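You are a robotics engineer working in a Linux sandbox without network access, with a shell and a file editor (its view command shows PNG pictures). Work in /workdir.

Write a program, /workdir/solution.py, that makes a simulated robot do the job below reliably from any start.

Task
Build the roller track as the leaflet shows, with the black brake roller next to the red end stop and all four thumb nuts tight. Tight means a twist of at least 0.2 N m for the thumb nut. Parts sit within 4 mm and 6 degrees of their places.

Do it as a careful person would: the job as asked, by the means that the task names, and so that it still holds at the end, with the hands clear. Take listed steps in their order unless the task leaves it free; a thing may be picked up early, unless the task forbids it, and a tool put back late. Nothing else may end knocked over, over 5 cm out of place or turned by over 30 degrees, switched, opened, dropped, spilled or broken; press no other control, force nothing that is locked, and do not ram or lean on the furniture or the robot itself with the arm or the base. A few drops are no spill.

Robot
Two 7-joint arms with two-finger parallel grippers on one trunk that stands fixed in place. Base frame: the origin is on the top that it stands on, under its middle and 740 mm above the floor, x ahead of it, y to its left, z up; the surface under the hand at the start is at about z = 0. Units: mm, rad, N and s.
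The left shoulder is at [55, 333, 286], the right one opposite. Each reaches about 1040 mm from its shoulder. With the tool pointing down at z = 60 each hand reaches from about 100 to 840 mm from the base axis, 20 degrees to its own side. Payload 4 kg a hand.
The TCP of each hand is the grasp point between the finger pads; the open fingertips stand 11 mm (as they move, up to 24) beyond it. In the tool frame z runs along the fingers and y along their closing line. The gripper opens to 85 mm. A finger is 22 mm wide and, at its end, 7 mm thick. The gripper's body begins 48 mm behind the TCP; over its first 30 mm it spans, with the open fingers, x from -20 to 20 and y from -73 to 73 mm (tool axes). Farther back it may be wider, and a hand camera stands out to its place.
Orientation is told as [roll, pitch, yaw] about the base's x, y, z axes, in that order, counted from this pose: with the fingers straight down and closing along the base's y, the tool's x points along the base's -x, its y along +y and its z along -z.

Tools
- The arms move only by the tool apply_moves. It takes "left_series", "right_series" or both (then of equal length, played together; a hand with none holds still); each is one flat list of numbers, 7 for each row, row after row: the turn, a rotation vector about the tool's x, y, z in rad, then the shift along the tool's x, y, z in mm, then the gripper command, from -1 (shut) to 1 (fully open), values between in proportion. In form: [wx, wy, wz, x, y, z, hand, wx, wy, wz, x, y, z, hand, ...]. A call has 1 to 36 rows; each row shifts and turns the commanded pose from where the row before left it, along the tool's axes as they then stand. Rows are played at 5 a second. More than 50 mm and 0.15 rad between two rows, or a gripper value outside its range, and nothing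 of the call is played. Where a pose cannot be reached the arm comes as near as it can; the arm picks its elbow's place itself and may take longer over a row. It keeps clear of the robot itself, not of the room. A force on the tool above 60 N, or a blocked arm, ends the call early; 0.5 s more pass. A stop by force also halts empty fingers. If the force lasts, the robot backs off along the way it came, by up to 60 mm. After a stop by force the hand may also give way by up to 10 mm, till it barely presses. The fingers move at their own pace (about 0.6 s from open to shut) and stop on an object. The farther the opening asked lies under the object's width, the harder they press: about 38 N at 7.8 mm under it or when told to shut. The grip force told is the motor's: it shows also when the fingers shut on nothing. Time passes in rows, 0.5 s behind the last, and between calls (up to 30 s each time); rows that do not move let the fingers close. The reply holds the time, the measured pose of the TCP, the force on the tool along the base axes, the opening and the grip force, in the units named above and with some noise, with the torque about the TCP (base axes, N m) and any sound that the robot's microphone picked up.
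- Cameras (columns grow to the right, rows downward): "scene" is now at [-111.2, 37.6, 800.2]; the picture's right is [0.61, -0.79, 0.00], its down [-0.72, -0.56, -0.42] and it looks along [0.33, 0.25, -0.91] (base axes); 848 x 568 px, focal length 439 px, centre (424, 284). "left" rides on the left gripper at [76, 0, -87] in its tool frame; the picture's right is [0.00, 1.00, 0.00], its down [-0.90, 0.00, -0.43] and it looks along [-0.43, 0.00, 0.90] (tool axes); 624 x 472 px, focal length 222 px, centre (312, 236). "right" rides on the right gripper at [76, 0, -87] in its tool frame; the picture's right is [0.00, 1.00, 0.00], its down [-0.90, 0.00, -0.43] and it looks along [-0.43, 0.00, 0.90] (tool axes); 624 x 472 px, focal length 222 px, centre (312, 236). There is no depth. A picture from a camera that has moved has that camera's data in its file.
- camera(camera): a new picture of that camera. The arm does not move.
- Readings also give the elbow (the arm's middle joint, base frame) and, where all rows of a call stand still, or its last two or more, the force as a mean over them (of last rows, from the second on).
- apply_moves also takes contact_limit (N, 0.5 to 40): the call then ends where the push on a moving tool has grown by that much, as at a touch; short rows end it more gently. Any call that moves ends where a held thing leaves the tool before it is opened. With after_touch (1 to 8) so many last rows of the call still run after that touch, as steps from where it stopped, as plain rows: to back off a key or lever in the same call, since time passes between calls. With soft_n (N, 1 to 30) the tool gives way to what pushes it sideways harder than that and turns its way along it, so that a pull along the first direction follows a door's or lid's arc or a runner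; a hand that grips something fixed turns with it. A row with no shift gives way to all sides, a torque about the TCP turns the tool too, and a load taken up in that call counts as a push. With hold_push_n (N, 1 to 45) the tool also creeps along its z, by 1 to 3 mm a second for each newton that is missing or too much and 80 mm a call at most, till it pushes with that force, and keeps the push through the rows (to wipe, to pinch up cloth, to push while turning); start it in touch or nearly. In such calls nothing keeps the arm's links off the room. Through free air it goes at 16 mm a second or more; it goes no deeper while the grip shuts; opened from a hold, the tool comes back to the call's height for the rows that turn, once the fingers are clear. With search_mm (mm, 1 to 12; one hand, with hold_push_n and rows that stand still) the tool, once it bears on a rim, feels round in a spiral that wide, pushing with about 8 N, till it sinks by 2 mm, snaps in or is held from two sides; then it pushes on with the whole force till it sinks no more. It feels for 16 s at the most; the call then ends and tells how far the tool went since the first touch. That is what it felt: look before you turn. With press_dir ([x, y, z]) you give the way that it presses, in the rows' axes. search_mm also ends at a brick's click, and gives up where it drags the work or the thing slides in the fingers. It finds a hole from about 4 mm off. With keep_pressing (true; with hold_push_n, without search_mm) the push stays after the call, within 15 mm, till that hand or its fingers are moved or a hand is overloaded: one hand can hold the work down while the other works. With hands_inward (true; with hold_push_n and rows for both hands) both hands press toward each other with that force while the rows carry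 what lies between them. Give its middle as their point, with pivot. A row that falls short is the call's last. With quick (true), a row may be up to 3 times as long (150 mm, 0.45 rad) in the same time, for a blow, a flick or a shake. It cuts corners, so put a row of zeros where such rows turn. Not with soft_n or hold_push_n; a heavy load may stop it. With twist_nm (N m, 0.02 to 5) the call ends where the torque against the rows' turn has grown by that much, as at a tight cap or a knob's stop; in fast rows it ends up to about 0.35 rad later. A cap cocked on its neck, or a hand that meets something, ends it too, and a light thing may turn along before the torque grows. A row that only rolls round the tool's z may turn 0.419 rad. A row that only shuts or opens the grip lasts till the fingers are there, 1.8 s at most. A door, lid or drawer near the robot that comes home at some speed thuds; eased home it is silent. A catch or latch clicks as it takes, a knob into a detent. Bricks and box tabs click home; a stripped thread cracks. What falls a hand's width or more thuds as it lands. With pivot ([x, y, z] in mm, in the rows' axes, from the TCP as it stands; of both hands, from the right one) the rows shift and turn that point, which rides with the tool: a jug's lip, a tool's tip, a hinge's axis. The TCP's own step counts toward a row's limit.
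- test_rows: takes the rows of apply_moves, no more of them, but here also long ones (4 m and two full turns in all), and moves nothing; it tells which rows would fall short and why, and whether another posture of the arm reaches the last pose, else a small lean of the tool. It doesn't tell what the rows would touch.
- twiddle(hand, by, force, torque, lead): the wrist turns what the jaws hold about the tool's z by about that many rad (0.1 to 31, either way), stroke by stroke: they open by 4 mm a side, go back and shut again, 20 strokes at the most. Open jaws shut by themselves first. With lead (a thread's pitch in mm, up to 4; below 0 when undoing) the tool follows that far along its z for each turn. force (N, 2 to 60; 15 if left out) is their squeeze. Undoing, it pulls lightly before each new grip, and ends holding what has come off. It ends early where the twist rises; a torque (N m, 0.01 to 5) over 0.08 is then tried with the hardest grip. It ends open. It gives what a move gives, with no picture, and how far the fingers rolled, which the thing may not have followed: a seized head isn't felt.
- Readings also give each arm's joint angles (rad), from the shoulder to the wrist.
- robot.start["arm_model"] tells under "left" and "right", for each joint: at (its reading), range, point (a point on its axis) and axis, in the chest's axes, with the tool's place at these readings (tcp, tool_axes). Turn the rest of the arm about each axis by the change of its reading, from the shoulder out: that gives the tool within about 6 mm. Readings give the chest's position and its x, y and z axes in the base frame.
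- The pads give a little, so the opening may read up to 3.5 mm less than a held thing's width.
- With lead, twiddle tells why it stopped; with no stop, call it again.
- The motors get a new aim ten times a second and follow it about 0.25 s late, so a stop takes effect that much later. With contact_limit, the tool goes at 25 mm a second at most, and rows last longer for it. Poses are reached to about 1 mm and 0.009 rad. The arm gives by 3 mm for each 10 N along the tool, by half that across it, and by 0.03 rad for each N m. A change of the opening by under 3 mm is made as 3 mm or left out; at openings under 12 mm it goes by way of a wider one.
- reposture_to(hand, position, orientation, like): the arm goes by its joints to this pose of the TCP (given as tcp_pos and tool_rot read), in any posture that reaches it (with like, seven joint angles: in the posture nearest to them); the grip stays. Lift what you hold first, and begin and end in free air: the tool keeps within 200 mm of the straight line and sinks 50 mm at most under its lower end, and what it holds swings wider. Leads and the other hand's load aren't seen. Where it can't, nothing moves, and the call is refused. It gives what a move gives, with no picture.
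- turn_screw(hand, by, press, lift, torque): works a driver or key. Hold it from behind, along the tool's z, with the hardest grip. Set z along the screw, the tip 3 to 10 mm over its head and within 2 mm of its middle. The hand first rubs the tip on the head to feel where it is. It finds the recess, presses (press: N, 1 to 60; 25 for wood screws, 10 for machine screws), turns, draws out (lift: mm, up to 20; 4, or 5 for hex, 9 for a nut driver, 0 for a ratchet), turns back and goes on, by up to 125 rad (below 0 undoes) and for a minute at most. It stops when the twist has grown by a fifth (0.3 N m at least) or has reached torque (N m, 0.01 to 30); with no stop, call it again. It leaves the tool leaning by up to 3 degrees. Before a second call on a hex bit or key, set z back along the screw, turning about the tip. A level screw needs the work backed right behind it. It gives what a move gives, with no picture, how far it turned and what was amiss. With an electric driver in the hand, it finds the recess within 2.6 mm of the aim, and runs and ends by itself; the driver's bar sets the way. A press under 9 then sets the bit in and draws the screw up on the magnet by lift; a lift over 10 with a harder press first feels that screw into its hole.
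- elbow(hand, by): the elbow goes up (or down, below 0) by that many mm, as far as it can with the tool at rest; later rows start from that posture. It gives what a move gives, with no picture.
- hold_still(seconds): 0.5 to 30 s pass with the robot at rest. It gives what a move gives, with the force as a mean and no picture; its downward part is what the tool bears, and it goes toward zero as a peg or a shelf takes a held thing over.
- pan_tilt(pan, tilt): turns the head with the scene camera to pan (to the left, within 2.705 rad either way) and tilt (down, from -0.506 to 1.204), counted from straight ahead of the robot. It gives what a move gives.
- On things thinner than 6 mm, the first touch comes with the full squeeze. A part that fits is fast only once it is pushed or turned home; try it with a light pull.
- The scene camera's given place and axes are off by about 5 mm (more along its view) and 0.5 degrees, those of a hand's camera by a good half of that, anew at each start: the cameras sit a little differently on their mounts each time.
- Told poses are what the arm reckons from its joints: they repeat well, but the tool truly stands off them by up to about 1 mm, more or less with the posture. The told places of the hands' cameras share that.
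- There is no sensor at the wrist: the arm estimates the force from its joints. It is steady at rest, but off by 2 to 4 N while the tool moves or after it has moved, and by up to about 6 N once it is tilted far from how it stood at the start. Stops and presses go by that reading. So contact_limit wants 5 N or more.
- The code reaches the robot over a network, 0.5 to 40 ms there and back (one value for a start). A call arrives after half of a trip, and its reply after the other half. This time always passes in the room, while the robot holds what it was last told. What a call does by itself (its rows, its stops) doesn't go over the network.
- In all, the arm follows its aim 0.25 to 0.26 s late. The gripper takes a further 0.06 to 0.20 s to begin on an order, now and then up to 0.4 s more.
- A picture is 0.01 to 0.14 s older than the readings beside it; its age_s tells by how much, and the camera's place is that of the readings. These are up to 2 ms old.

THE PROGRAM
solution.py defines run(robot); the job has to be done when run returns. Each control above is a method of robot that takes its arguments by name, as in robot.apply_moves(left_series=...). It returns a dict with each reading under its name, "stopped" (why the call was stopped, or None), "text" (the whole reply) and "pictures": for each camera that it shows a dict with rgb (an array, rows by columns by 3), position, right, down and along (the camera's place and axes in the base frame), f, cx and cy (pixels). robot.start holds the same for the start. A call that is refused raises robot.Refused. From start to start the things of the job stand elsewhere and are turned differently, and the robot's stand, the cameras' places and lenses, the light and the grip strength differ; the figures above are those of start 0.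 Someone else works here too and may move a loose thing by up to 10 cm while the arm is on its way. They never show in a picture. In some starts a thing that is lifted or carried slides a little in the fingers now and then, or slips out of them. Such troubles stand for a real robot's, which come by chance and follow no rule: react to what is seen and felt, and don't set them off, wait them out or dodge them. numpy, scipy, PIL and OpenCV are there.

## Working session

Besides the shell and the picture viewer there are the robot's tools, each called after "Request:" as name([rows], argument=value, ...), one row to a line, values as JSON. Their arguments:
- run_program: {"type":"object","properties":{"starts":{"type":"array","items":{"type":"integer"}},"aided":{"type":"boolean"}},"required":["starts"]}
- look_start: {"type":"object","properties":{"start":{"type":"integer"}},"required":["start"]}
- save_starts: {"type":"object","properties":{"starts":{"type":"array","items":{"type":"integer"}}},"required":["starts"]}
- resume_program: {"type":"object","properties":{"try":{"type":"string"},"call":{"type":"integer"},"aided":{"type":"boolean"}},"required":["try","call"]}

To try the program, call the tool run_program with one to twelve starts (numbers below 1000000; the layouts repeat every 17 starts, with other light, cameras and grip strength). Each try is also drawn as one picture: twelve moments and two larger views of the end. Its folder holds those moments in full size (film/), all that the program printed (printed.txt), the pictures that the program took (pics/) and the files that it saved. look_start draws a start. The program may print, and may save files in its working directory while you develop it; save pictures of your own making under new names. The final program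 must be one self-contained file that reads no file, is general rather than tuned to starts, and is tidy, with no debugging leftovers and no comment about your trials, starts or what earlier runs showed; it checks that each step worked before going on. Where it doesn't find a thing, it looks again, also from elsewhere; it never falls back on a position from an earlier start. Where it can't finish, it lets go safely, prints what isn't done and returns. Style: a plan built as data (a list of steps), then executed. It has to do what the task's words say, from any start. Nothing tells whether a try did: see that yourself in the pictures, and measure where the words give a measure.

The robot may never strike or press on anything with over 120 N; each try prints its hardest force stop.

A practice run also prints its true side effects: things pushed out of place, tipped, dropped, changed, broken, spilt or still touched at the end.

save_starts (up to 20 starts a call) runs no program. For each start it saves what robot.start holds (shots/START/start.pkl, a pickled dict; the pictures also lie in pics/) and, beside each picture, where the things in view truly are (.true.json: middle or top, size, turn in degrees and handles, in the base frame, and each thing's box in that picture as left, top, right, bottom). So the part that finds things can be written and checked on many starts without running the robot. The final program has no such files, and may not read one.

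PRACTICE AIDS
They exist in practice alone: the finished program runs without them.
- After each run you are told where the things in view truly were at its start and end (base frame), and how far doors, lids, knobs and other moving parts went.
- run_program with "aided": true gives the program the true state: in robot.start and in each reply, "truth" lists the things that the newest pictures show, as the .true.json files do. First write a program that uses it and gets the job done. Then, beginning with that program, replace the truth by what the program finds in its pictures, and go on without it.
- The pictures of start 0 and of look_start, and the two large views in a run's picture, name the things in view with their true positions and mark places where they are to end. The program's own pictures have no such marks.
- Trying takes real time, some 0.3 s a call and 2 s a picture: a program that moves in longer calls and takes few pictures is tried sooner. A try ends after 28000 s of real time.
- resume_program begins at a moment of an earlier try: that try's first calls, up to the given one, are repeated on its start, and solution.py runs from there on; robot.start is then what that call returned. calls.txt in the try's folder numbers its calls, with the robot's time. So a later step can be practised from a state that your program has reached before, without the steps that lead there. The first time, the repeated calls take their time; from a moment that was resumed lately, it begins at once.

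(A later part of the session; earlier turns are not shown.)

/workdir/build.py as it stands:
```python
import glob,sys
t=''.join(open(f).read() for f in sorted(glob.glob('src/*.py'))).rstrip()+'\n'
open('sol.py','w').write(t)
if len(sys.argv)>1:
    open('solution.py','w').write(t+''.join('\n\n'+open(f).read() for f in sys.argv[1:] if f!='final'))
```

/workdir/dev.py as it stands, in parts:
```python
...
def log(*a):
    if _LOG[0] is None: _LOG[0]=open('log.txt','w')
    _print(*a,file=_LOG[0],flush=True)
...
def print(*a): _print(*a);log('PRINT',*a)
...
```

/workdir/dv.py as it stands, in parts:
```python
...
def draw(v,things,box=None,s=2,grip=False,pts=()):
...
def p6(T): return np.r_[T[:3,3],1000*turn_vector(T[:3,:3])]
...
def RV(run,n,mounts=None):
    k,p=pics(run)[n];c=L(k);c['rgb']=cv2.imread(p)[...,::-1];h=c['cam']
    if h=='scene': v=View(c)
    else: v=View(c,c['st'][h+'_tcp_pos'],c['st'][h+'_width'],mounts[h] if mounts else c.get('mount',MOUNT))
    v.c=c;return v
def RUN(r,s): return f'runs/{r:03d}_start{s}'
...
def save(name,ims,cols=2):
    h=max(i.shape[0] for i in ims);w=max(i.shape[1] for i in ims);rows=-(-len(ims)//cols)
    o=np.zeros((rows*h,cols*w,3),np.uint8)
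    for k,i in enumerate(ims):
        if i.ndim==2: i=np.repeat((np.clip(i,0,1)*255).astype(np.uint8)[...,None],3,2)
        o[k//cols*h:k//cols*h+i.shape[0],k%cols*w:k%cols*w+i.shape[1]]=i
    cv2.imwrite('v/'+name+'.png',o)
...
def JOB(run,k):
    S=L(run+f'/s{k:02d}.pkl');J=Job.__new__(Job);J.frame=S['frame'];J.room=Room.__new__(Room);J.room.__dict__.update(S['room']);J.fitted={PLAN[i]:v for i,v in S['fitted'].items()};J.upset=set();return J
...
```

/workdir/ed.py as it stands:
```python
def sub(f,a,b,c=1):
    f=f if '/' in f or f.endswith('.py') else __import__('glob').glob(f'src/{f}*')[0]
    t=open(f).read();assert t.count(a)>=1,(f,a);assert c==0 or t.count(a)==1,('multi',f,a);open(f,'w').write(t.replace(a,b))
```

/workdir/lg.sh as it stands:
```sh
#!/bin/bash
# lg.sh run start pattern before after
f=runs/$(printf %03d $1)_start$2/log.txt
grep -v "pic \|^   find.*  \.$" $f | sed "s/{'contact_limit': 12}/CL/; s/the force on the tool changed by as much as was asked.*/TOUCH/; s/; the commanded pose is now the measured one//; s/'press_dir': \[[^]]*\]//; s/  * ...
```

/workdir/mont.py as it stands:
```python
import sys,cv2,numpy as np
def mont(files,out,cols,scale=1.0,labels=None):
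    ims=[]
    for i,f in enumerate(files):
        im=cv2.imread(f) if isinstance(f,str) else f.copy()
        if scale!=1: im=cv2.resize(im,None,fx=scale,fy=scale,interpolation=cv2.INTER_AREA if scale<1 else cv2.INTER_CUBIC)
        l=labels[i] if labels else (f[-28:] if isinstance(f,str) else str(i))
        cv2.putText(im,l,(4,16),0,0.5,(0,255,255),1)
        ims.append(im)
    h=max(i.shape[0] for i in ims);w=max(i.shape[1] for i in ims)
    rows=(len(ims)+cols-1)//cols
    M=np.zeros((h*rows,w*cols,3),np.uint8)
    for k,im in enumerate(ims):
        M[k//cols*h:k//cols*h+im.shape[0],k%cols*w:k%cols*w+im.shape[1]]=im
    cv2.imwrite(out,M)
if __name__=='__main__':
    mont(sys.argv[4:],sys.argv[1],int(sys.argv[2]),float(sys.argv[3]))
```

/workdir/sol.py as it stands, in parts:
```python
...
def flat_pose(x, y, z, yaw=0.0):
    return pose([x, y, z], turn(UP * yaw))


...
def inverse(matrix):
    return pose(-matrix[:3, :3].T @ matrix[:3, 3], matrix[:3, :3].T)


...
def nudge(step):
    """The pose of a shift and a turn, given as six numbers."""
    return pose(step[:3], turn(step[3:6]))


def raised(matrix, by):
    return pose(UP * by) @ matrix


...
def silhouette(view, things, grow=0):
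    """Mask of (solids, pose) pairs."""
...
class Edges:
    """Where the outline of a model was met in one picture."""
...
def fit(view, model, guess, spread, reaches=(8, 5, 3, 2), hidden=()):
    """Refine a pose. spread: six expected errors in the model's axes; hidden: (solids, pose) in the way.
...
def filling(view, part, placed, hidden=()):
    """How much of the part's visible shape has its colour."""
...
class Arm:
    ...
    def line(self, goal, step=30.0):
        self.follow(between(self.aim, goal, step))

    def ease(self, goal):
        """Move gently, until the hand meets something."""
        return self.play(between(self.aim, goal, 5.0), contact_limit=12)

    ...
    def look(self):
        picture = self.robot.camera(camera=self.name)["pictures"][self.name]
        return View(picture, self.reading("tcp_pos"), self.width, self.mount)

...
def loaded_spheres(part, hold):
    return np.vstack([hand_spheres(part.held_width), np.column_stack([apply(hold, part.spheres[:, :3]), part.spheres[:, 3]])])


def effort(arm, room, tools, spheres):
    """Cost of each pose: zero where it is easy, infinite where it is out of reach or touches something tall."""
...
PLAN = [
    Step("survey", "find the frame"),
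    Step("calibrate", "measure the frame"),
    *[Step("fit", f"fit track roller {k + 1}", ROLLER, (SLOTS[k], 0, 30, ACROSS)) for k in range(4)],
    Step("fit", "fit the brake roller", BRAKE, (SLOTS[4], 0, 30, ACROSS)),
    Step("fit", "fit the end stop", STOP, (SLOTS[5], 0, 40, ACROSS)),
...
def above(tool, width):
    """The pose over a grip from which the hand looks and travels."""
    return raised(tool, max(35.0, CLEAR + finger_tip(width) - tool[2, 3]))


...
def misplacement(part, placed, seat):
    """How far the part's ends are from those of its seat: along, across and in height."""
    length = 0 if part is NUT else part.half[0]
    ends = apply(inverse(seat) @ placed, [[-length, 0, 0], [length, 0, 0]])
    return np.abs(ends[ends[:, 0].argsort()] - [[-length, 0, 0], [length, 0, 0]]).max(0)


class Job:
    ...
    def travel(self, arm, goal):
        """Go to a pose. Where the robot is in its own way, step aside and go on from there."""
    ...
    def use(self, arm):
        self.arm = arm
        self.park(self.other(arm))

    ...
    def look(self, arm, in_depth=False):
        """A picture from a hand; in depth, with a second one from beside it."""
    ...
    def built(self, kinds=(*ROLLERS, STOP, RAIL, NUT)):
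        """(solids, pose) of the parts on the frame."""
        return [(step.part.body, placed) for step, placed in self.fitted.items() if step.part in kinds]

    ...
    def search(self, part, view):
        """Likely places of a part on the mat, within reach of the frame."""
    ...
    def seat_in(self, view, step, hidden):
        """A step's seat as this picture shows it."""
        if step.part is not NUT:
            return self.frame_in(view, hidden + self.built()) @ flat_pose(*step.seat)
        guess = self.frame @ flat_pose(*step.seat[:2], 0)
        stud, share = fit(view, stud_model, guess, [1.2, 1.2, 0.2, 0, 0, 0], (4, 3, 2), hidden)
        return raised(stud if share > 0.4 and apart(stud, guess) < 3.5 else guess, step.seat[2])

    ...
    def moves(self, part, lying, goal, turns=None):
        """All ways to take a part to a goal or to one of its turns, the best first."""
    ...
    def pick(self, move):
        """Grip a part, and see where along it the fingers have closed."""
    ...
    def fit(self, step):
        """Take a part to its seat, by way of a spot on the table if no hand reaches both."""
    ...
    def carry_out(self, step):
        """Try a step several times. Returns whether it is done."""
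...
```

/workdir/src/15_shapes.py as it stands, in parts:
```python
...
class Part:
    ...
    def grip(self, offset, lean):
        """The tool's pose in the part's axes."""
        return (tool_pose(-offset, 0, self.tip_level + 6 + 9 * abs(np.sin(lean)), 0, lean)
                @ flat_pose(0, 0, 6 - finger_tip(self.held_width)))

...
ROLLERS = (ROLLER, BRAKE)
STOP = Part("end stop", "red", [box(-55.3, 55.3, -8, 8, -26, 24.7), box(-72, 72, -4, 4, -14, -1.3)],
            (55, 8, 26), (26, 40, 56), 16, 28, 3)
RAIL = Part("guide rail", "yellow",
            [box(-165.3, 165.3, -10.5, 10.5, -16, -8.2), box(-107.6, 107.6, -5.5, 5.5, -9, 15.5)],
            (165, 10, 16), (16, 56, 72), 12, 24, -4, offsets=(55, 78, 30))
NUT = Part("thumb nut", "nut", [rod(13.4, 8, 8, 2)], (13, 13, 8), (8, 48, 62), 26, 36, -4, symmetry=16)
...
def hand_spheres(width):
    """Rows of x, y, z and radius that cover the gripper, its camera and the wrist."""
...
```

```bash
cd /workdir && grep -v "^   \[\|find .*  \.$" runs/025_start16/log.txt | cut -c1-260 | head -60
```

```text
[{'name': 'guide rail', 'centre': [302.0, -225.0, 16.0], 'size': [330.0, 21.0, 32.0], 'yaw': -174.0, 'tilt': 0, 'foot_top_z': [0.0, 32.0]}, {'name': 'guide rail', 'centre': [386.0, -266.0, 16.0], 'size': [330.0, 21.0, 32.0], 'yaw': 0.0, 'tilt': 0, 'foot_top_z'
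== 8 fit guide rail 1 call 7 t=162.4 cpu=1
   find guide rail 0.92 [ 384.2 -266.3   15.7  179.8   -0. ] err [-1.8 -0.3 -0.3] -0.2; 0.67 [ 300.5 -223.8   15.8    5.7   -0. ] err [-1.5  1.2 -0.2] -0.3 .
   choose  right -0.36 [ 300.5 -223.8   15.8 -174.3    0. ] lean -0.0 off -55 relay False
   find guide rail 0.86 [ 300.5 -225.1   17.3    6.     0. ] err [-1.5 -0.1  1.3] -0.0; 0.76 [ 384.7 -266.3   17.3   -0.2   -0. ] err [-1.3 -0.3  1.3] -0.2 .
   choose  right -1.18 [ 300.5 -225.1   17.3 -174.    -0. ] lean -0.0 off -30 relay False
   find guide rail 0.86 [ 300.2 -225.4   17.8    6.     0. ] err [-1.8 -0.4  1.8] -0.0; 0.73 [ 385.  -266.4   17.9   -0.2   -0. ] err [-1.  -0.4  1.9] -0.2 .
   choose  right -1.20 [ 300.2 -225.4   17.8 -174.    -0. ] lean -0.0 off -55 relay False
   measure_load [-54.8   0.1  21.5  -0.   -0.6   2.9] change [-0.  -0.  -0.6]  err [-1.6 -0.   1.7] -0.1
   measure_load [-54.5  -0.2  21.8   0.1  -6.1   3.3] change [-0.4 -0.3 -5.5]  err [ 0.  -0.8  0.5] -0.1
   seat_in [ 0.7 -0.2  0.2  0.   0.  -1.2]
   seat_in [ 1.  -0.8  0.   0.   0.  -1.3]
   seated fit guide rail 1 NONE err [ 1.1  0.9 -0. ] 0.0
PRINT fit guide rail 1: the guide rail is not in its seat
   find guide rail 0.77 [369.7 -24.9  16.2  89.9  -0. ] err [ -2.3   5.1 -39.8] -0.1 .
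   choose  right -6.98 [369.7 -24.9  16.2 -90.1   0. ] lean -0.0 off -55 relay False
   find guide rail 0.84 [371.7 -31.   56.3  89.8  -0.1] err [-0.3 -1.   0.3] -0.2 .
   choose  right -7.25 [371.7 -31.   56.3 -90.2   0.1] lean -0.0 off -55 relay False
   seat_in [ 0.8 -0.3  0.2  0.   0.  -1.3]
   seated fit guide rail 1 NONE err [ 1.1  0.9 -0. ] 0.0
   measure_load [-54.8  -0.1  21.2   0.    0.9  -0.4] change [0.2 0.1 0.9]  err [-0.2 -1.2  0.3] -0.1
   measure_load [-54.6  -0.2  21.3   0.   -2.    0.2] change [-0.2 -0.1 -3. ]  err [-0.6 -0.8 -0.2] -0.1
   seat_in [ 1.1 -0.3  0.4  0.   0.  -0.8]
   seat_in [ 0.9 -0.5  0.2  0.   0.  -2.2]
   seated fit guide rail 1 NONE err [ 0.1  0.9 -0. ] 0.0
PRINT fit guide rail 1: the guide rail is not in its seat
   find guide rail 0.78 [370.7 -23.8  16.4  90.1  -0. ] err [ -2.3   6.2 -39.6] 0.1 .
   choose  right -7.02 [370.7 -23.8  16.4 -89.9   0. ] lean -0.0 off -55 relay False
   find guide rail 0.83 [372.  -30.9  56.1  89.9   0. ] err [-1.  -0.9  0.1] -0.1 .
   choose  right -6.80 [372.  -30.9  56.1 -90.1  -0. ] lean -0.0 off -78 relay False
   seat_in [ 1.  -0.3  0.2  0.   0.  -1.8]
   seated fit guide rail 1 [ 1.8 -1.   0.1  0.  -0.7 -2.3] err [-1.  -0.8  0.1] -0.1
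== 9 fit guide rail 2 call 80 t=244.1 cpu=8
   find guide rail 0.73 [ 385.  -266.4   17.9   -0.2   -0. ] err [-1.  -0.4  1.9] -0.2 .
   choose none
   find guide rail 0.84 [ 376.2 -266.5   16.   179.6    0. ] err [-9.8 -0.5 -0. ] -0.4 .
   choose  right -0.38 [ 376.2 -266.5   16.   179.6    0. ] lean -0.0 off -55 relay False
   find guide rail 0.94 [ 384.8 -266.3   17.3  179.8   -0. ] err [-1.2 -0.3  1.3] -0.2 .
   choose none
   find guide rail 0.85 [ 383.9 -264.7   15.3  179.5   -0. ] err [-2.1  1.3 -0.7] -0.5 .
   choose none
   find guide rail 0.76 [ 385.2 -267.7   15.3  179.9   -0. ] err [-0.8 -1.7 -0.7] -0.1 .
   choose none
   find guide rail 0.80 [ 386.1 -264.4   15.4   -0.2   -0. ] err [ 0.1  1.6 -0.6] -0.2 .
   choose none
   find guide rail 0.75 [ 385.6 -265.    15.7   -0.1   -0. ] err [-0.4  1.  -0.3] -0.1 .
   choose none
   find guide rail 0.77 [ 386.1 -267.    15.1   -0.1    0. ] err [ 0.1 -1.  -0.9] -0.1 .
   choose none
PRINT fit guide rail 2: no guide rail found within reach
   find guide rail 0.73 [ 396.4 -266.2   15.5   -0.1    0. ] err [10.4 -0.2 -0.5] -0.1 .
   choose none
   find guide rail 0.77 [ 386.1 -267.    15.1   -0.1    0. ] err [ 0.1 -1.  -0.9] -0.1 .
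   choose none
   find guide rail 0.75 [ 385.6 -265.    15.7   -0.1   -0. ] err [-0.4  1.  -0.3] -0.1 .
   choose none
   find guide rail 0.84 [ 376.2 -266.5   16.   179.6    0. ] err [-9.8 -0.5 -0. ] -0.4 .
   choose  left -0.71 [ 376.2 -266.5   16.    -0.4   -0. ] lean -0.0 off -55 relay False
   find guide rail 0.79 [ 386.9 -265.8   16.6  179.9    0. ] err [0.9 0.2 0.6] -0.1 .
   choose none
```

```bash
cd /workdir && grep -n "pic\|seated" runs/025_start16/log.txt | head -32 | tr '\n' ' ' | cut -c1-1200; cat > _t.py <<'E'
from dv import *
import re
run=RUN(25,16);J=JOB(RUN(15,16),8)
lines=open(run+'/log.txt').read().split('\n');ims=[];last=[]
for l in lines:
    m=re.search(r'\[(\d+) pic',l)
    if m: last.append(int(m.group(1)))
    if 'seated fit guide' in l:
        v=RV(run,last[-2]);v.sights.append(RV(run,last[-1]));st=PLAN[8];part=RAIL
        hidden=J.built((*ROLLERS,STOP,NUT));seat=J.seat_in(v,st,[])
        placed,share=fit(v,part.model,seat,[3,2,3,.001,.04,.02],hidden=hidden)
        print(last[-2:],p6(inverse(seat)@placed),round(share,2),filling(v,part,placed,hidden),misplacement(part,placed,seat))
        if len(ims)<2: ims+=[draw(s,[(part.solids,placed)],(120,0,500,472),2) for s in v.sights]
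save('a',ims,2)
E
python3 _t.py
```

```text
1:   [1 pic right] 7:   [7 pic right] 13:   [10 pic right] 15:   [12 pic right] 20:   [16 pic right] 22:   [18 pic right] 29:   [24 pic right] 32:   [26 pic right] 44:   [36 pic right] 46:   [38 pic right] 49:   seated fit guide rail 1 NONE err [ 1.1  0.9 -0. ] 0.0 53:   [42 pic right] 57:   [45 pic right] 59:   [47 pic right] 64:   seated fit guide rail 1 NONE err [ 1.1  0.9 -0. ] 0.0 68:   [53 pic right] 72:   [56 pic right] 85:   [67 pic right] 87:   [69 pic right] 90:   seated fit guide rail 1 NONE err [ 0.1  0.9 -0. ] 0.0 94:   [73 pic right] 98:   [76 pic right] 100:   [78 pic right] 105:   seated fit guide rail 1 [ 1.8 -1.   0.1  0.  -0.7 -2.3] err [-1.  -0.8  0.1] -0.1 115:   [81 pic scene] 119:   [84 pic right] 121:   [86 pic right] 126:   [89 pic right] 130:   [91 pic right] 133:   [93 pic right] 137:   [95 pic right] 141:   [97 pic right] 
[36, 38] [  1.37  -2.73  -4.16   0.01  28.02 -15.8 ] 0.77 0.9228407740592957 [1.46 5.34 8.78]
[45, 47] [  0.87  -2.33   1.66   0.02 -15.62 -13.34] 0.73 0.9430524110794067 [0.9  4.53 4.24]
[67, 69] [  1.11  -2.07  -2.52   0.03  23.8  -10.89] 0.76 0.9183194637298584 [1.16 3.86 6.45]
[76, 78] [ 0.77 -0.71 -0.08  0.04 -0.67 -0.47] 0.83 0.9413104057312012 [0.77 0.79 0.19]
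```

View /workdir/v/a.png

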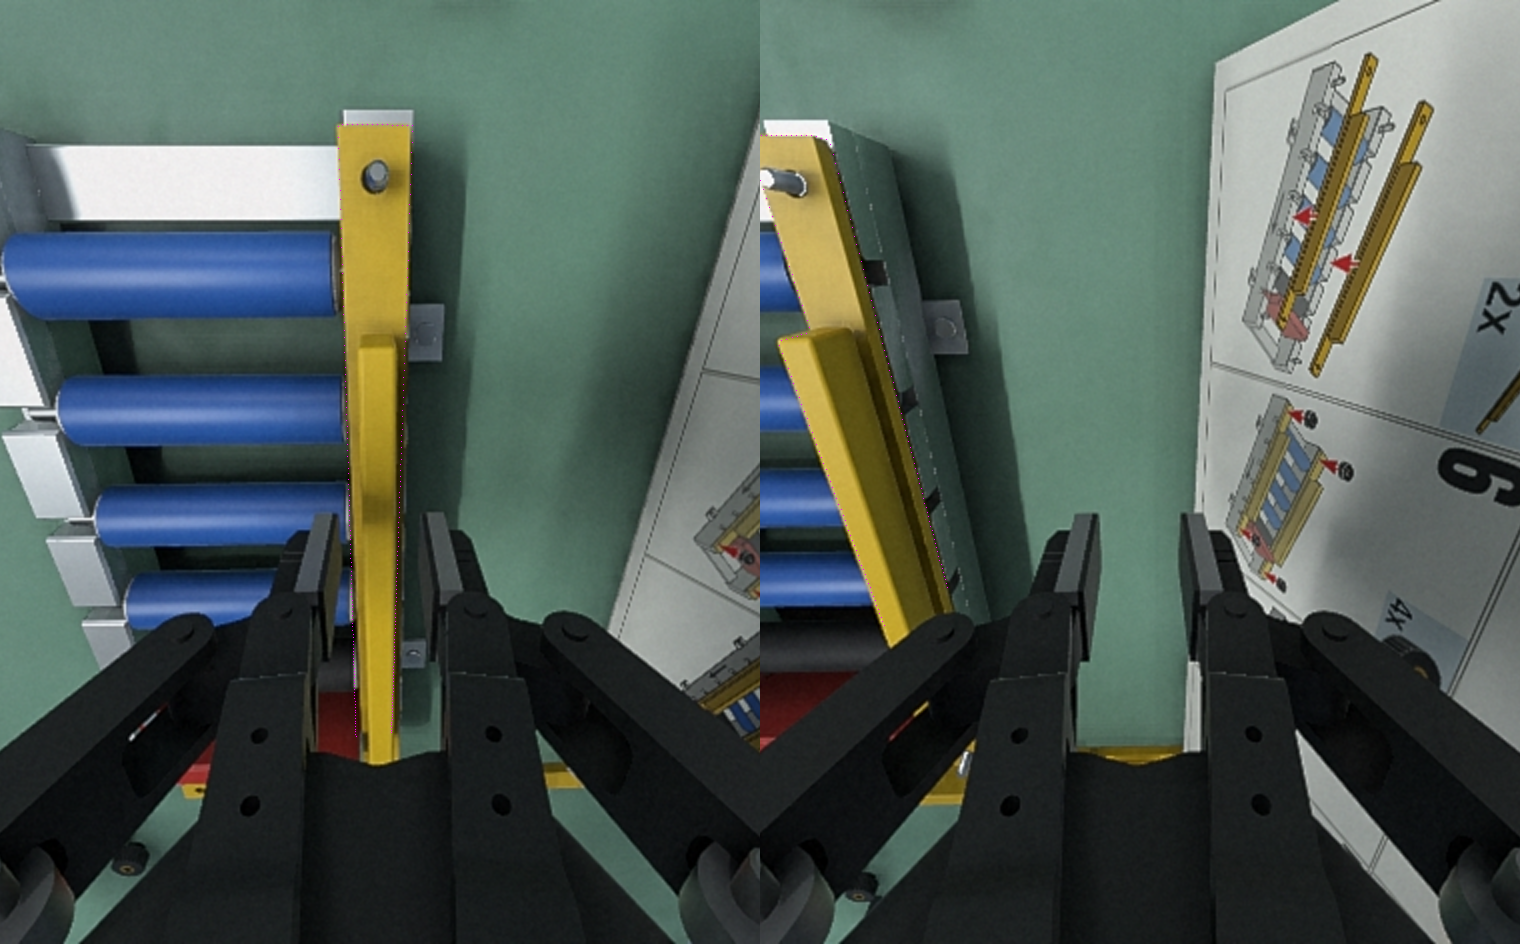

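```bash
cd /workdir && cat > _t.py <<'E'
from dv import *
import re
for run,jr in ((RUN(25,16),RUN(15,16)),(RUN(16,0),RUN(16,0))):
  J=JOB(jr,8)
  lines=open(run+'/log.txt').read().split('\n');ims=[];last=[]
  for l in lines:
    m=re.search(r'\[(\d+) pic',l)
    if m: last.append(int(m.group(1)))
    if 'seated fit guide' in l and 'check' not in l:
        v=RV(run,last[-2]);v.sights.append(RV(run,last[-1]));st=PLAN[8 if 'rail 1' in l else 9];part=RAIL
        hidden=J.built((*ROLLERS,STOP,NUT));seat0=J.seat_in(v,st,[])
        o=[]
        for d in ([0,0,0,0,0,0],[0,0,-4,0,0,0],[0,0,-11,0,.072,0],[0,0,-11,0,-.072,0],[0,0,-22,0,0,0],[0,4,0,0,0,.026],[0,4,0,0,0,-.026],[8,0,0,0,0,0]):
            seat=seat0@nudge(d)
            p1,s1=fit(v,part.model,seat,[1,.7,2,.001,.004,.003],(4,3,2),hidden=hidden)
            p2,s2=fit(v,part.model,seat,[3,2,3,.001,.04,.02],hidden=hidden)
            o.append(f'{s1:.2f}/{s2:.2f} {misplacement(part,p1,seat).max():.0f}/{misplacement(part,p2,seat).max():.0f}')
        print(last[-2:],' | '.join(o))
        if not ims and run==RUN(25,16):
            placed,_=fit(v,part.model,seat0,[1,.7,2,.001,.004,.003],(4,3,2),hidden=hidden)
            for s in v.sights:
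                e=Edges(s,part.solids,placed,'yellow',5,silhouette(s,hidden,1))
                ims.append(draw(s,[(part.solids,placed)],(100,150,360,400),4,pts=e.targets))
            save('a',ims,2)
E
python3 _t.py
```

```text
[36, 38] 0.76/0.77 1/9 | 0.76/0.75 4/5 | 0.47/0.74 3/13 | 0.26/0.74 4/23 | 0.29/0.34 3/8 | 0.35/0.71 2/11 | 0.65/0.77 7/9 | 0.63/0.76 1/9
[45, 47] 0.82/0.73 1/5 | 0.83/0.75 4/6 | 0.50/0.78 2/22 | 0.33/0.76 3/22 | 0.33/0.51 3/24 | 0.45/0.83 4/10 | 0.39/0.74 6/9 | 0.66/0.57 1/5
[67, 69] 0.80/0.76 1/6 | 0.79/0.76 4/5 | 0.48/0.74 3/15 | 0.27/0.75 2/24 | 0.32/0.73 3/23 | 0.40/0.78 3/9 | 0.63/0.76 7/9 | 0.64/0.68 1/7
[76, 78] 0.82/0.83 1/1 | 0.81/0.80 4/4 | 0.49/0.83 2/22 | 0.30/0.82 3/23 | 0.30/0.34 3/6 | 0.50/0.83 3/9 | 0.36/0.82 5/9 | 0.67/0.83 1/7
[129, 131] 0.82/0.81 2/2 | 0.82/0.82 4/4 | 0.30/0.80 8/23 | 0.54/0.80 2/21 | 0.41/0.76 2/22 | 0.57/0.82 6/7 | 0.37/0.81 3/8 | 0.68/0.69 1/1
[154, 156] 0.89/0.90 2/2 | 0.90/0.91 4/4 | 0.51/0.90 3/23 | 0.41/0.90 4/23 | 0.34/0.34 2/4 | 0.48/0.89 4/8 | 0.65/0.89 5/7 | 0.73/0.74 1/3
[399, 401] 0.84/0.84 2/3 | 0.83/0.84 2/2 | 0.34/0.81 8/21 | 0.45/0.84 3/19 | 0.34/0.82 6/20 | 0.41/0.84 6/8 | 0.53/0.84 5/8 | 0.81/0.82 2/3
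[399, 401] 0.87/0.86 1/2 | 0.87/0.86 4/4 | 0.15/0.86 8/23 | 0.23/0.86 7/21 | 0.00/0.56 1/28 | 0.40/0.86 3/10 | 0.53/0.85 3/9 | 0.81/0.85 1/6
```

View /workdir/v/a.png

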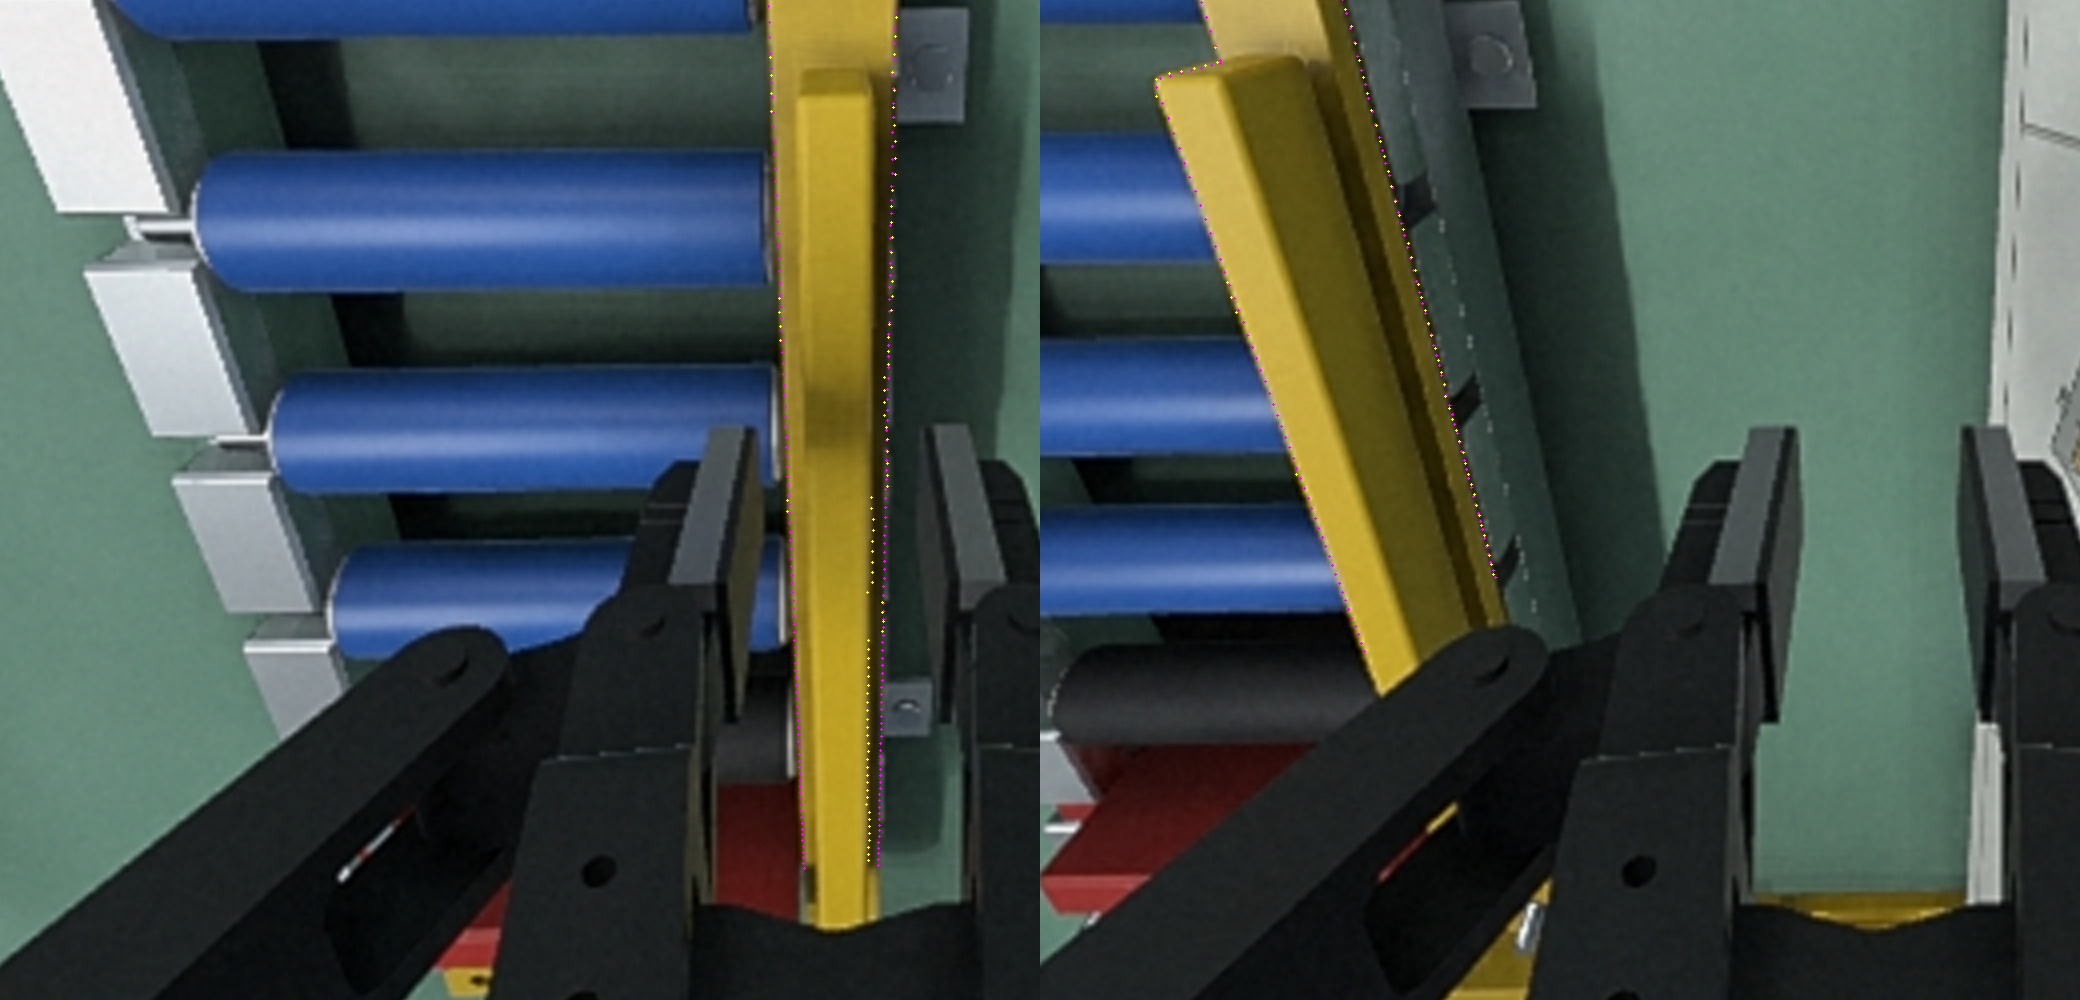

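```bash
cd /workdir && cat > _e.py <<'E'
from ed import sub
sub('60','''        placed, share = fit(view, part.model, seat, [3, 2, 3, 0.001, rock, 0.02], hidden=hidden)
''','''        placed, share = fit(view, part.model, seat, [1, 0.7, 2, 0.001, 0.004, 0.003], (4, 3, 2), hidden)
        elsewhere, other = fit(view, part.model, seat, [3, 2, 3, 0.001, rock, 0.02], hidden=hidden)
        if other > share + 0.05:
            placed, share = elsewhere, other
''')
sub('60','''            low, spheres = hand_spheres(part.opening), loaded_spheres(part, inverse(grip))
''','''            empty, loaded = hand_spheres(part.opening), loaded_spheres(part, inverse(grip))
''')
sub('60','''            for tools, placed in ((picks, lying), (puts, goal)):
''','''            for tools, placed, spheres in ((picks, lying, empty), (puts, goal, loaded)):
''')
sub('60','effort(arm, self.room, tools, low)','effort(arm, self.room, tools, empty)')
E
python3 _e.py; cat > x7.py <<'E'
def experiment(job):
    arm=job.arms[1];job.use(arm)
    P=flat_pose(386,-293,16,np.radians(-1))
    m=[m for m in job.moves(RAIL,P,P) if m.arm is arm][0]
    arm.opening=24;job.travel(arm,above(m.lying@m.grip,24));job.pick(m)
    G=flat_pose(370,-320,19,np.radians(-5))@nudge([0,0,0,-.9,0,0])@inverse(P)@m.lying
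    arm.line(raised(arm.aim,40));arm.line(raised(G,40)@m.grip);arm.ease(G@m.grip)
    arm.load=None;arm.grip(50);arm.line(arm.aim@flat_pose(0,0,-60));arm.line(raised(m.lying@m.grip,80))
    job.views.clear();job.look(arm)
    log([t for t in job.robot.truth if t['name']=='guide rail'])
    for step in PLAN[8:10]: job.carry_out(step)
E
python3 res.py 15 16 8 x7.py
```

```text
resume at call 120
```

Request:
resume_program(try="015_start16", call=120, aided=true)

```text
start 16: the program ran to its end; ended at 268 s after 83 calls; force stops 0; side effects: none; picture: runs/026_start16/film.png
truly, at the start (base frame, mm): track roller middle [440.0, 378.0, 22.0], turned 70.0 degrees; track roller middle [425.0, 338.0, 22.0], turned 70.0 degrees; track roller middle [396.0, 257.0, 22.0], turned 70.0 degrees; track roller middle [381.0, 217.0, 22.0], turned 70.0 degrees; brake roller middle [412.0, 303.0, 22.0], turned 70.0 degrees; end stop middle [542.0, -380.0, 26.0], turned -85.0 degrees; guide rail middle [302.0, -225.0, 16.0], turned -174.0 degrees; guide rail middle [387.0, -293.0, 16.0], turned -1.0 degrees; thumb nut middle [158.0, -363.0, 8.0], turned -101.0 degrees; thumb nut middle [207.0, -460.0, 8.0], turned 120.0 degrees; thumb nut middle [213.0, -396.0, 8.0], turned 89.0 degrees; thumb nut middle [388.0, -413.0, 8.0], turned 38.0 degrees; leaflet middle [611.0, -45.0, 133.0], turned -89.0 degrees; roller rest middle [411.0, 300.0, 6.0], turned -110.0 degrees
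truly, at the end (base frame, mm): track roller middle [305.0, -4.0, 30.0], turned 90.0 degrees; track roller middle [305.0, -54.0, 30.0], turned 90.0 degrees; track roller middle [306.0, 45.0, 30.0], turned 90.0 degrees; track roller middle [305.0, 95.0, 30.0], turned 90.0 degrees; brake roller middle [306.0, -104.0, 30.0], turned 90.0 degrees; end stop middle [305.0, -144.0, 40.0], turned -90.0 degrees; guide rail middle [302.0, -225.0, 16.0], turned -174.0 degrees; guide rail middle [492.0, 54.0, 16.0], turned 90.0 degrees; thumb nut middle [158.0, -363.0, 8.0], turned -101.0 degrees; thumb nut middle [207.0, -460.0, 8.0], turned 120.0 degrees; thumb nut middle [213.0, -396.0, 8.0], turned 89.0 degrees; thumb nut middle [388.0, -413.0, 8.0], turned 38.0 degrees; roller rest middle [411.0, 300.0, 6.0], turned -110.0 degrees; narrow label roll middle [405.0, -705.0, 37.0], turned 0.0 degrees; print head middle [305.0, -705.0, 19.0], turned -90.0 degrees; platen roller middle [229.0, -702.0, 17.0], turned 0.0 degrees
fit guide rail 1: out of reach
fit guide rail 1: out of reach
fit guide rail 1: out of reach
fit guide rail 1: out of reach
fit guide rail 1: out of reach
fit guide rail 1: out of reach
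fit guide rail 2: out of reach
fit guide rail 2: out of reach
fit guide rail 2: out of reach
fit guide rail 2: out of reach
fit guide rail 2: out of reach
fit guide rail 2: out of reach
```

```bash
cd /workdir && grep -v "^   \[\|find .*  \.$" runs/026_start16/log.txt | cut -c1-330 | head -60
```

```text
   measure_load [-56.2   0.   20.1  -0.    0.2   3.3] change [0.6 0.  0.2]  err [-1.6 -0.6  0. ] -0.0
[{'name': 'guide rail', 'centre': [302.0, -225.0, 16.0], 'size': [330.0, 21.0, 32.0], 'yaw': -174.0, 'tilt': 0, 'foot_top_z': [0.0, 32.0]}, {'name': 'guide rail', 'centre': [372.0, -303.0, 9.0], 'size': [330.0, 21.0, 32.0], 'yaw': -4.0, 'tilt': 101, 'foot_top_z': [-4.0, 22.0]}]
== 8 fit guide rail 1 call 13 t=169.6 cpu=1
   find guide rail 0.70 FALLEN0 [ 369.8 -301.4    9.2  176.4   -0. ] err [-2.2  1.6  0.2] 0.4; 0.58 [ 299.2 -223.5   15.9    5.6   -0. ] err [-2.8  1.5 -0.1] -0.4 .
   choose  FALLEN0 right -1.02 [ 369.8 -301.4    9.2  176.4   -0. ] lean -0.0 off -55 relay False
   find guide rail 0.70 FALLEN0 [ 370.6 -301.5    8.3  176.4    0. ] err [-1.4  1.5 -0.7] 0.4; 0.57 [ 300.1 -222.9   16.     5.9    0. ] err [-1.9  2.1 -0. ] -0.1 .
   choose  FALLEN0 right -1.03 [ 370.6 -301.5    8.3  176.4    0. ] lean -0.0 off -55 relay False
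   measure_load [-55.2  -0.8  16.5  -1.2  -3.3  -4.5] change [-0.3 -0.3 -3.3]  err [-1.1  1.1 -1. ] -0.2
   measure_load [-55.5  -1.1  17.   -2.6  -6.5  -1.2] change [ 0.3 -0.6 -3.2]  err [-1.2  0.6 -0.3] 0.6
   find guide rail 0.82 [493.1  55.4  15.8  90.3   0. ] err [ 1.1  1.4 -0.2] 0.3 .
   choose none
   find guide rail 0.57 [ 300.1 -222.9   16.     5.9    0. ] err [-1.9  2.1 -0. ] -0.1 .
   test left hand would fall short: row 1, 2, 3, 4, 5, 6, 7, 8, 9, 10, 11 (row 1: joint 1, 7 at its end (1 is at the shoulder); short by 12.0 mm and 0.052 rad; another posture of the arm reaches the last pose)
   test left hand would fall short: row 1, 2, 3, 4, 5, 6, 7, 8, 9, 10, 11, 12 (row 1: joint 1 at its end (1 is at the shoulder); short by 43.0 mm and 0.297 rad; another posture of the arm reaches the last pose)
   test left hand would fall short: row 1, 2, 3, 4, 5, 6, 7, 8, 9, 10, 11 (row 1: joint 1, 7 at its end (1 is at the shoulder); short by 13.0 mm and 0.052 rad; another posture of the arm reaches the last pose)
   test left hand would fall short: row 1, 2, 3, 4, 5, 6, 7, 8, 9, 10, 11 (row 1: joint 1, 7 at its end (1 is at the shoulder); short by 4.0 mm and 0.017 rad; another posture of the arm reaches the last pose)
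   test left hand would fall short: row 1, 2, 3, 4, 5, 6, 7, 8, 9, 10, 11, 12 (row 1: joint 1 at its end (1 is at the shoulder); short by 46.0 mm and 0.332 rad; another posture of the arm reaches the last pose)
   test left hand would fall short: row 1, 2, 3, 4, 5, 6, 7, 8, 9, 10, 11, 12 (row 1: joint 1 at its end (1 is at the shoulder); short by 45.0 mm and 0.332 rad; another posture of the arm reaches the last pose)
PRINT fit guide rail 1: out of reach
   find guide rail 0.82 [493.1  55.4  15.8  90.3   0. ] err [ 1.1  1.4 -0.2] 0.3 .
   choose none
   find guide rail 0.57 [ 300.1 -222.9   16.     5.9    0. ] err [-1.9  2.1 -0. ] -0.1 .
PRINT fit guide rail 1: out of reach
   find guide rail 0.82 [493.1  55.4  15.8  90.3   0. ] err [ 1.1  1.4 -0.2] 0.3 .
   choose none
   find guide rail 0.57 [ 300.1 -222.9   16.     5.9    0. ] err [-1.9  2.1 -0. ] -0.1 .
PRINT fit guide rail 1: out of reach
   find guide rail 0.82 [493.1  55.4  15.8  90.3   0. ] err [ 1.1  1.4 -0.2] 0.3 .
   choose none
   find guide rail 0.57 [ 300.1 -222.9   16.     5.9    0. ] err [-1.9  2.1 -0. ] -0.1 .
PRINT fit guide rail 1: out of reach
   find guide rail 0.82 [493.1  55.4  15.8  90.3   0. ] err [ 1.1  1.4 -0.2] 0.3 .
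   choose none
   find guide rail 0.57 [ 300.1 -222.9   16.     5.9    0. ] err [-1.9  2.1 -0. ] -0.1 .
PRINT fit guide rail 1: out of reach
   find guide rail 0.82 [493.1  55.4  15.8  90.3   0. ] err [ 1.1  1.4 -0.2] 0.3 .
   choose none
   find guide rail 0.57 [ 300.1 -222.9   16.     5.9    0. ] err [-1.9  2.1 -0. ] -0.1 .
PRINT fit guide rail 1: out of reach
== 9 fit guide rail 2 call 65 t=240.6 cpu=18
   find guide rail 0.82 [493.1  55.4  15.8  90.3   0. ] err [ 1.1  1.4 -0.2] 0.3 .
   choose none
   find guide rail 0.57 [ 300.1 -222.9   16.     5.9    0. ] err [-1.9  2.1 -0. ] -0.1 .
PRINT fit guide rail 2: out of reach
   find guide rail 0.82 [493.1  55.4  15.8  90.3   0. ] err [ 1.1  1.4 -0.2] 0.3 .
   choose none
   find guide rail 0.57 [ 300.1 -222.9   16.     5.9    0. ] err [-1.9  2.1 -0. ] -0.1 .
PRINT fit guide rail 2: out of reach
   find guide rail 0.82 [493.1  55.4  15.8  90.3   0. ] err [ 1.1  1.4 -0.2] 0.3 .
   choose none
   find guide rail 0.57 [ 300.1 -222.9   16.     5.9    0. ] err [-1.9  2.1 -0. ] -0.1 .
PRINT fit guide rail 2: out of reach
   find guide rail 0.82 [493.1  55.4  15.8  90.3   0. ] err [ 1.1  1.4 -0.2] 0.3 .
   choose none
   find guide rail 0.57 [ 300.1 -222.9   16.     5.9    0. ] err [-1.9  2.1 -0. ] -0.1 .
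PRINT fit guide rail 2: out of reach
   find guide rail 0.82 [493.1  55.4  15.8  90.3   0. ] err [ 1.1  1.4 -0.2] 0.3 .
   choose none
   find guide rail 0.57 [ 300.1 -222.9   16.     5.9    0. ] err [-1.9  2.1 -0. ] -0.1 .
PRINT fit guide rail 2: out of reach
```

```bash
cd /workdir && W=300 ./lg.sh 26 16 "FALLEN0 right -1.03" 0 50 | grep -v "^ test\|^ find\|choose none"
```

```text
 choose FALLEN0 right -1.03 [ 370.6 -301.5 8.3 176.4 0. ] lean -0.0 off -55 relay False
 [23 r 2 t=177.0] [ 425.6 -305.7 53.4] w 46.4 0.2 F [-1.1 0.6 0.5] Tz 0.03 q [0.4 0.6 0.4 0.3] 
 [24 r 6 t=178.7] CL [ 425.9 -305. 24.1] w 46.4 0.0 F [ 1.2 0. -1. ] Tz 0.1 q [0.3 0.6 0.4 0.4] 
 [25 r 1 t=180.3] [ 426. -305. 24.4] w 33.5 30.6 F [ 1.3 0.4 -1. ] Tz 0.09 q [0.3 0.6 0.4 0.4] 
 measure_load [-55.2 -0.8 16.5 -1.2 -3.3 -4.5] change [-0.3 -0.3 -3.3] err [-1.1 1.1 -1. ] -0.2
 [27 r 16 t=184.2] [444.7 15.7 231.1] w 33.2 30.6 F [ 1. -1.3 -1.8] Tz 0.13 q [0.4 0.6 0.1 0.6] 
 measure_load [-55.5 -1.1 17. -2.6 -6.5 -1.2] change [ 0.3 -0.6 -3.2] err [-1.2 0.6 -0.3] 0.6
 [29 l 30 t=191.0] [313.4 31.1 283.2] w 36.4 0.1 F [-0.1 1.6 -0.5] Tz 0.06 q [ 1.7 -0.3 0.8 2. ] 
 [30 l 15 t=194.5] CL [337.5 -12.8 234.3] w 36.4 0.0 F [ 0. 1.1 -0.7] Tz 0.14 q [ 2.7 -0.3 1.8 2.1] 
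 [31 l 1 t=195.6] [337.8 -12.9 233.9] w 12.0 30.6 F [-0.4 1.4 -0.2] Tz -0.04 q [ 2.7 -0.3 1.8 2.1] 
 [32 r 1 t=196.7] [444.9 15.3 230.9] w 46.4 0.0 F [ 1.2 -0.6 -1.2] Tz 0.15 q [0.4 0.6 0.1 0.6] 
 [33 r 3 t=197.8] [468.6 -28.6 280.3] w 46.4 0.0 F [-0.5 2. -1.3] Tz -0.1 q [0.3 0.6 0.2 0.6] 
 [34 r 20 t=203.1] [ 293.7 -692. 310.7] w 46.4 0.1 F [ 0.6 0.3 -0.9] Tz -0.08 q [-0.4 0.4 0.9 0.2] 
 [35 l 36 t=206.8] [357. 47.6 219.1] w 12.0 31.1 F [ 1.8 -1.8 -0.1] Tz 0.26 q [ 3.1 -0.6 1.6 2.6] left hand out of reach, approached as far as the arm can: row 7 (row 7: joint 1 at its end (1 is at the shoulder); short by 10.0 mm and 0.14 rad)
 [36 l 12 t=207.7] CL [359.5 44.1 220.6] w 12.0 30.6 F [ 2.2 0. -1.1] Tz 0.09 q [ 3.1 -0.6 1.6 2.6] left hand out of reach, approached as far as the arm can: row 2 (row 2: joint 1 at its end (1 is at the shoulder); short by 6.0 mm and 0.0 rad)
 [37 l 36 t=208.4] [360.5 45.1 221.3] w 12.0 30.9 F [ 1.7 1.5 -2.3] Tz -0.11 q [ 3.1 -0.5 1.6 2.6] left hand out of reach, approached as far as the arm can: row 1 (row 1: joint 1 at its end (1 is at the shoulder); short by 11.0 mm and 0.122 rad)
 [38 l 36 t=209.1] CL [361.3 45. 219.9] w 12.0 31.2 F [-0.7 -0.8 0. ] Tz 0.27 q [ 3.1 -0.5 1.6 2.6] left hand out of reach, approached as far as the arm can: row 1 (row 1: joint 1 at its end (1 is at the shoulder); short by 4.0 mm and 0.0 rad)
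 [39 l 1 t=210.2] [361.3 45. 220. ] w 34.4 0.1 F [ 0.3 -1.9 -0.7] Tz 0.36 q [ 3.1 -0.5 1.6 2.6] heard: thud
 [40 l 2 t=211.2] [360.5 46. 255.4] w 34.4 0.0 F [-0.1 -0.2 -2.2] Tz 0.08 q [ 2.9 -0.5 1.4 2.8] 
 [48 l 18 t=216.4] [469. 243.1 272.1] w 34.4 0.1 F [ 1. -0.5 -0.6] Tz 0.06 q [ 2.6 -1.3 0.8 3.1] left hand out of reach, approached as far as the arm can: row 6 (row 6: joint 6, 7 at its end (1 is at the shoulder); short by 31.0 mm and 0.035 rad)
 [49 l 13 t=217.3] CL [471.6 240.2 272. ] w 34.4 0.1 F [ 4. 0.2 -2.2] Tz 0.04 q [ 2.6 -1.3 0.9 3.1] left hand out of reach, approached as far as the arm can: row 2 (row 2: joint 6, 7 at its end (1 is at the shoulder); short by 6.0 mm and 0.0 rad)
 [50 l 13 t=218.0] [471.9 250.2 272. ] w 34.4 0.0 F [ 2. 0. -1.9] Tz 0.11 q [ 2.6 -1.3 0.9 3.1] left hand out of reach, approached as far as the arm can: row 1 (row 1: joint 6, 7 at its end (1 is at the shoulder); short by 34.0 mm and 0.052 rad)
PRINT fit guide rail 1: out of reach
 [51 l 13 t=220.9] [471.6 259.3 271.8] w 34.4 0.1 F [ 1.5 -0.1 -1.3] Tz 0.13 q [ 2.6 -1.3 0.9 3.1] left hand out of reach, approached as far as the arm can: row 1 (row 1: joint 6, 7 at its end (1 is at the shoulder); short by 33.0 mm and 0.052 rad)
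 [52 l 12 t=221.8] CL [475.1 257.4 270.7] w 34.4 0.0 F [ 2.9 -0.4 1. ] Tz 0.07 q [ 2.6 -1.3 0.9 3.1] left hand out of reach, approached as far as the arm can: row 2 (row 2: joint 6, 7 at its end (1 is at the shoulder); short by 6.0 mm and 0.0 rad)
 [53 l 13 t=222.5] [474.6 266.9 271.7] w 34.4 0.2 F [ 3.2 -1.1 -2.9] Tz 0.13 q [ 2.6 -1.3 0.9 3.1] left hand out of reach, approached as far as the arm can: row 1 (row 1: joint 6, 7 at its end (1 is at the shoulder); short by 33.0 mm and 0.052 rad)
PRINT fit guide rail 1: out of reach
 [54 l 13 t=225.4] [474.3 275.4 271.8] w 34.4 0.1 F [ 1.8 -0.6 -1.3] Tz 0.13 q [ 2.5 -1.3 0.9 3.1] left hand out of reach, approached as far as the arm can: row 1 (row 1: joint 6, 7 at its end (1 is at the shoulder); short by 32.0 mm and 0.035 rad)
 [55 l 13 t=226.3] CL [477.5 273.9 271.3] w 34.4 0.1 F [ 2.3 -0.8 -0.5] Tz 0.16 q [ 2.6 -1.3 0.9 3.1] left hand out of reach, approached as far as the arm can: row 2 (row 2: joint 6, 7 at its end (1 is at the shoulder); short by 6.0 mm and 0.0 rad)
 [56 l 12 t=227.0] [476.4 283. 271.3] w 34.4 0.0 F [ 3.8 -0.6 -0.6] Tz 0.17 q [ 2.5 -1.3 0.9 3.1] left hand out of reach, approached as far as the arm can: row 1 (row 1: joint 6, 7 at its end (1 is at the shoulder); short by 34.0 mm and 0.052 rad)
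PRINT fit guide rail 1: out of reach
 [57 l 12 t=229.8] [476. 287.6 271.2] w 34.4 0.0 F [ 2.7 -1.1 -0.7] Tz 0.14 q [ 2.5 -1.3 0.9 3.1] left hand out of reach, approached as far as the arm can: row 1 (row 1: joint 6, 7 at its end (1 is at the shoulder); short by 38.0 mm and 0.052 rad)
 [58 l 12 t=230.7] CL [479.5 286. 270.5] w 34.4 0.0 F [ 2.5 -0.4 -0.5] Tz 0.12 q [ 2.5 -1.3 0.9 3.1] left hand out of reach, approached as far as the arm can: row 2 (row 2: joint 6, 7 at its end (1 is at the shoulder); short by 6.0 mm and 0.0 rad)
```

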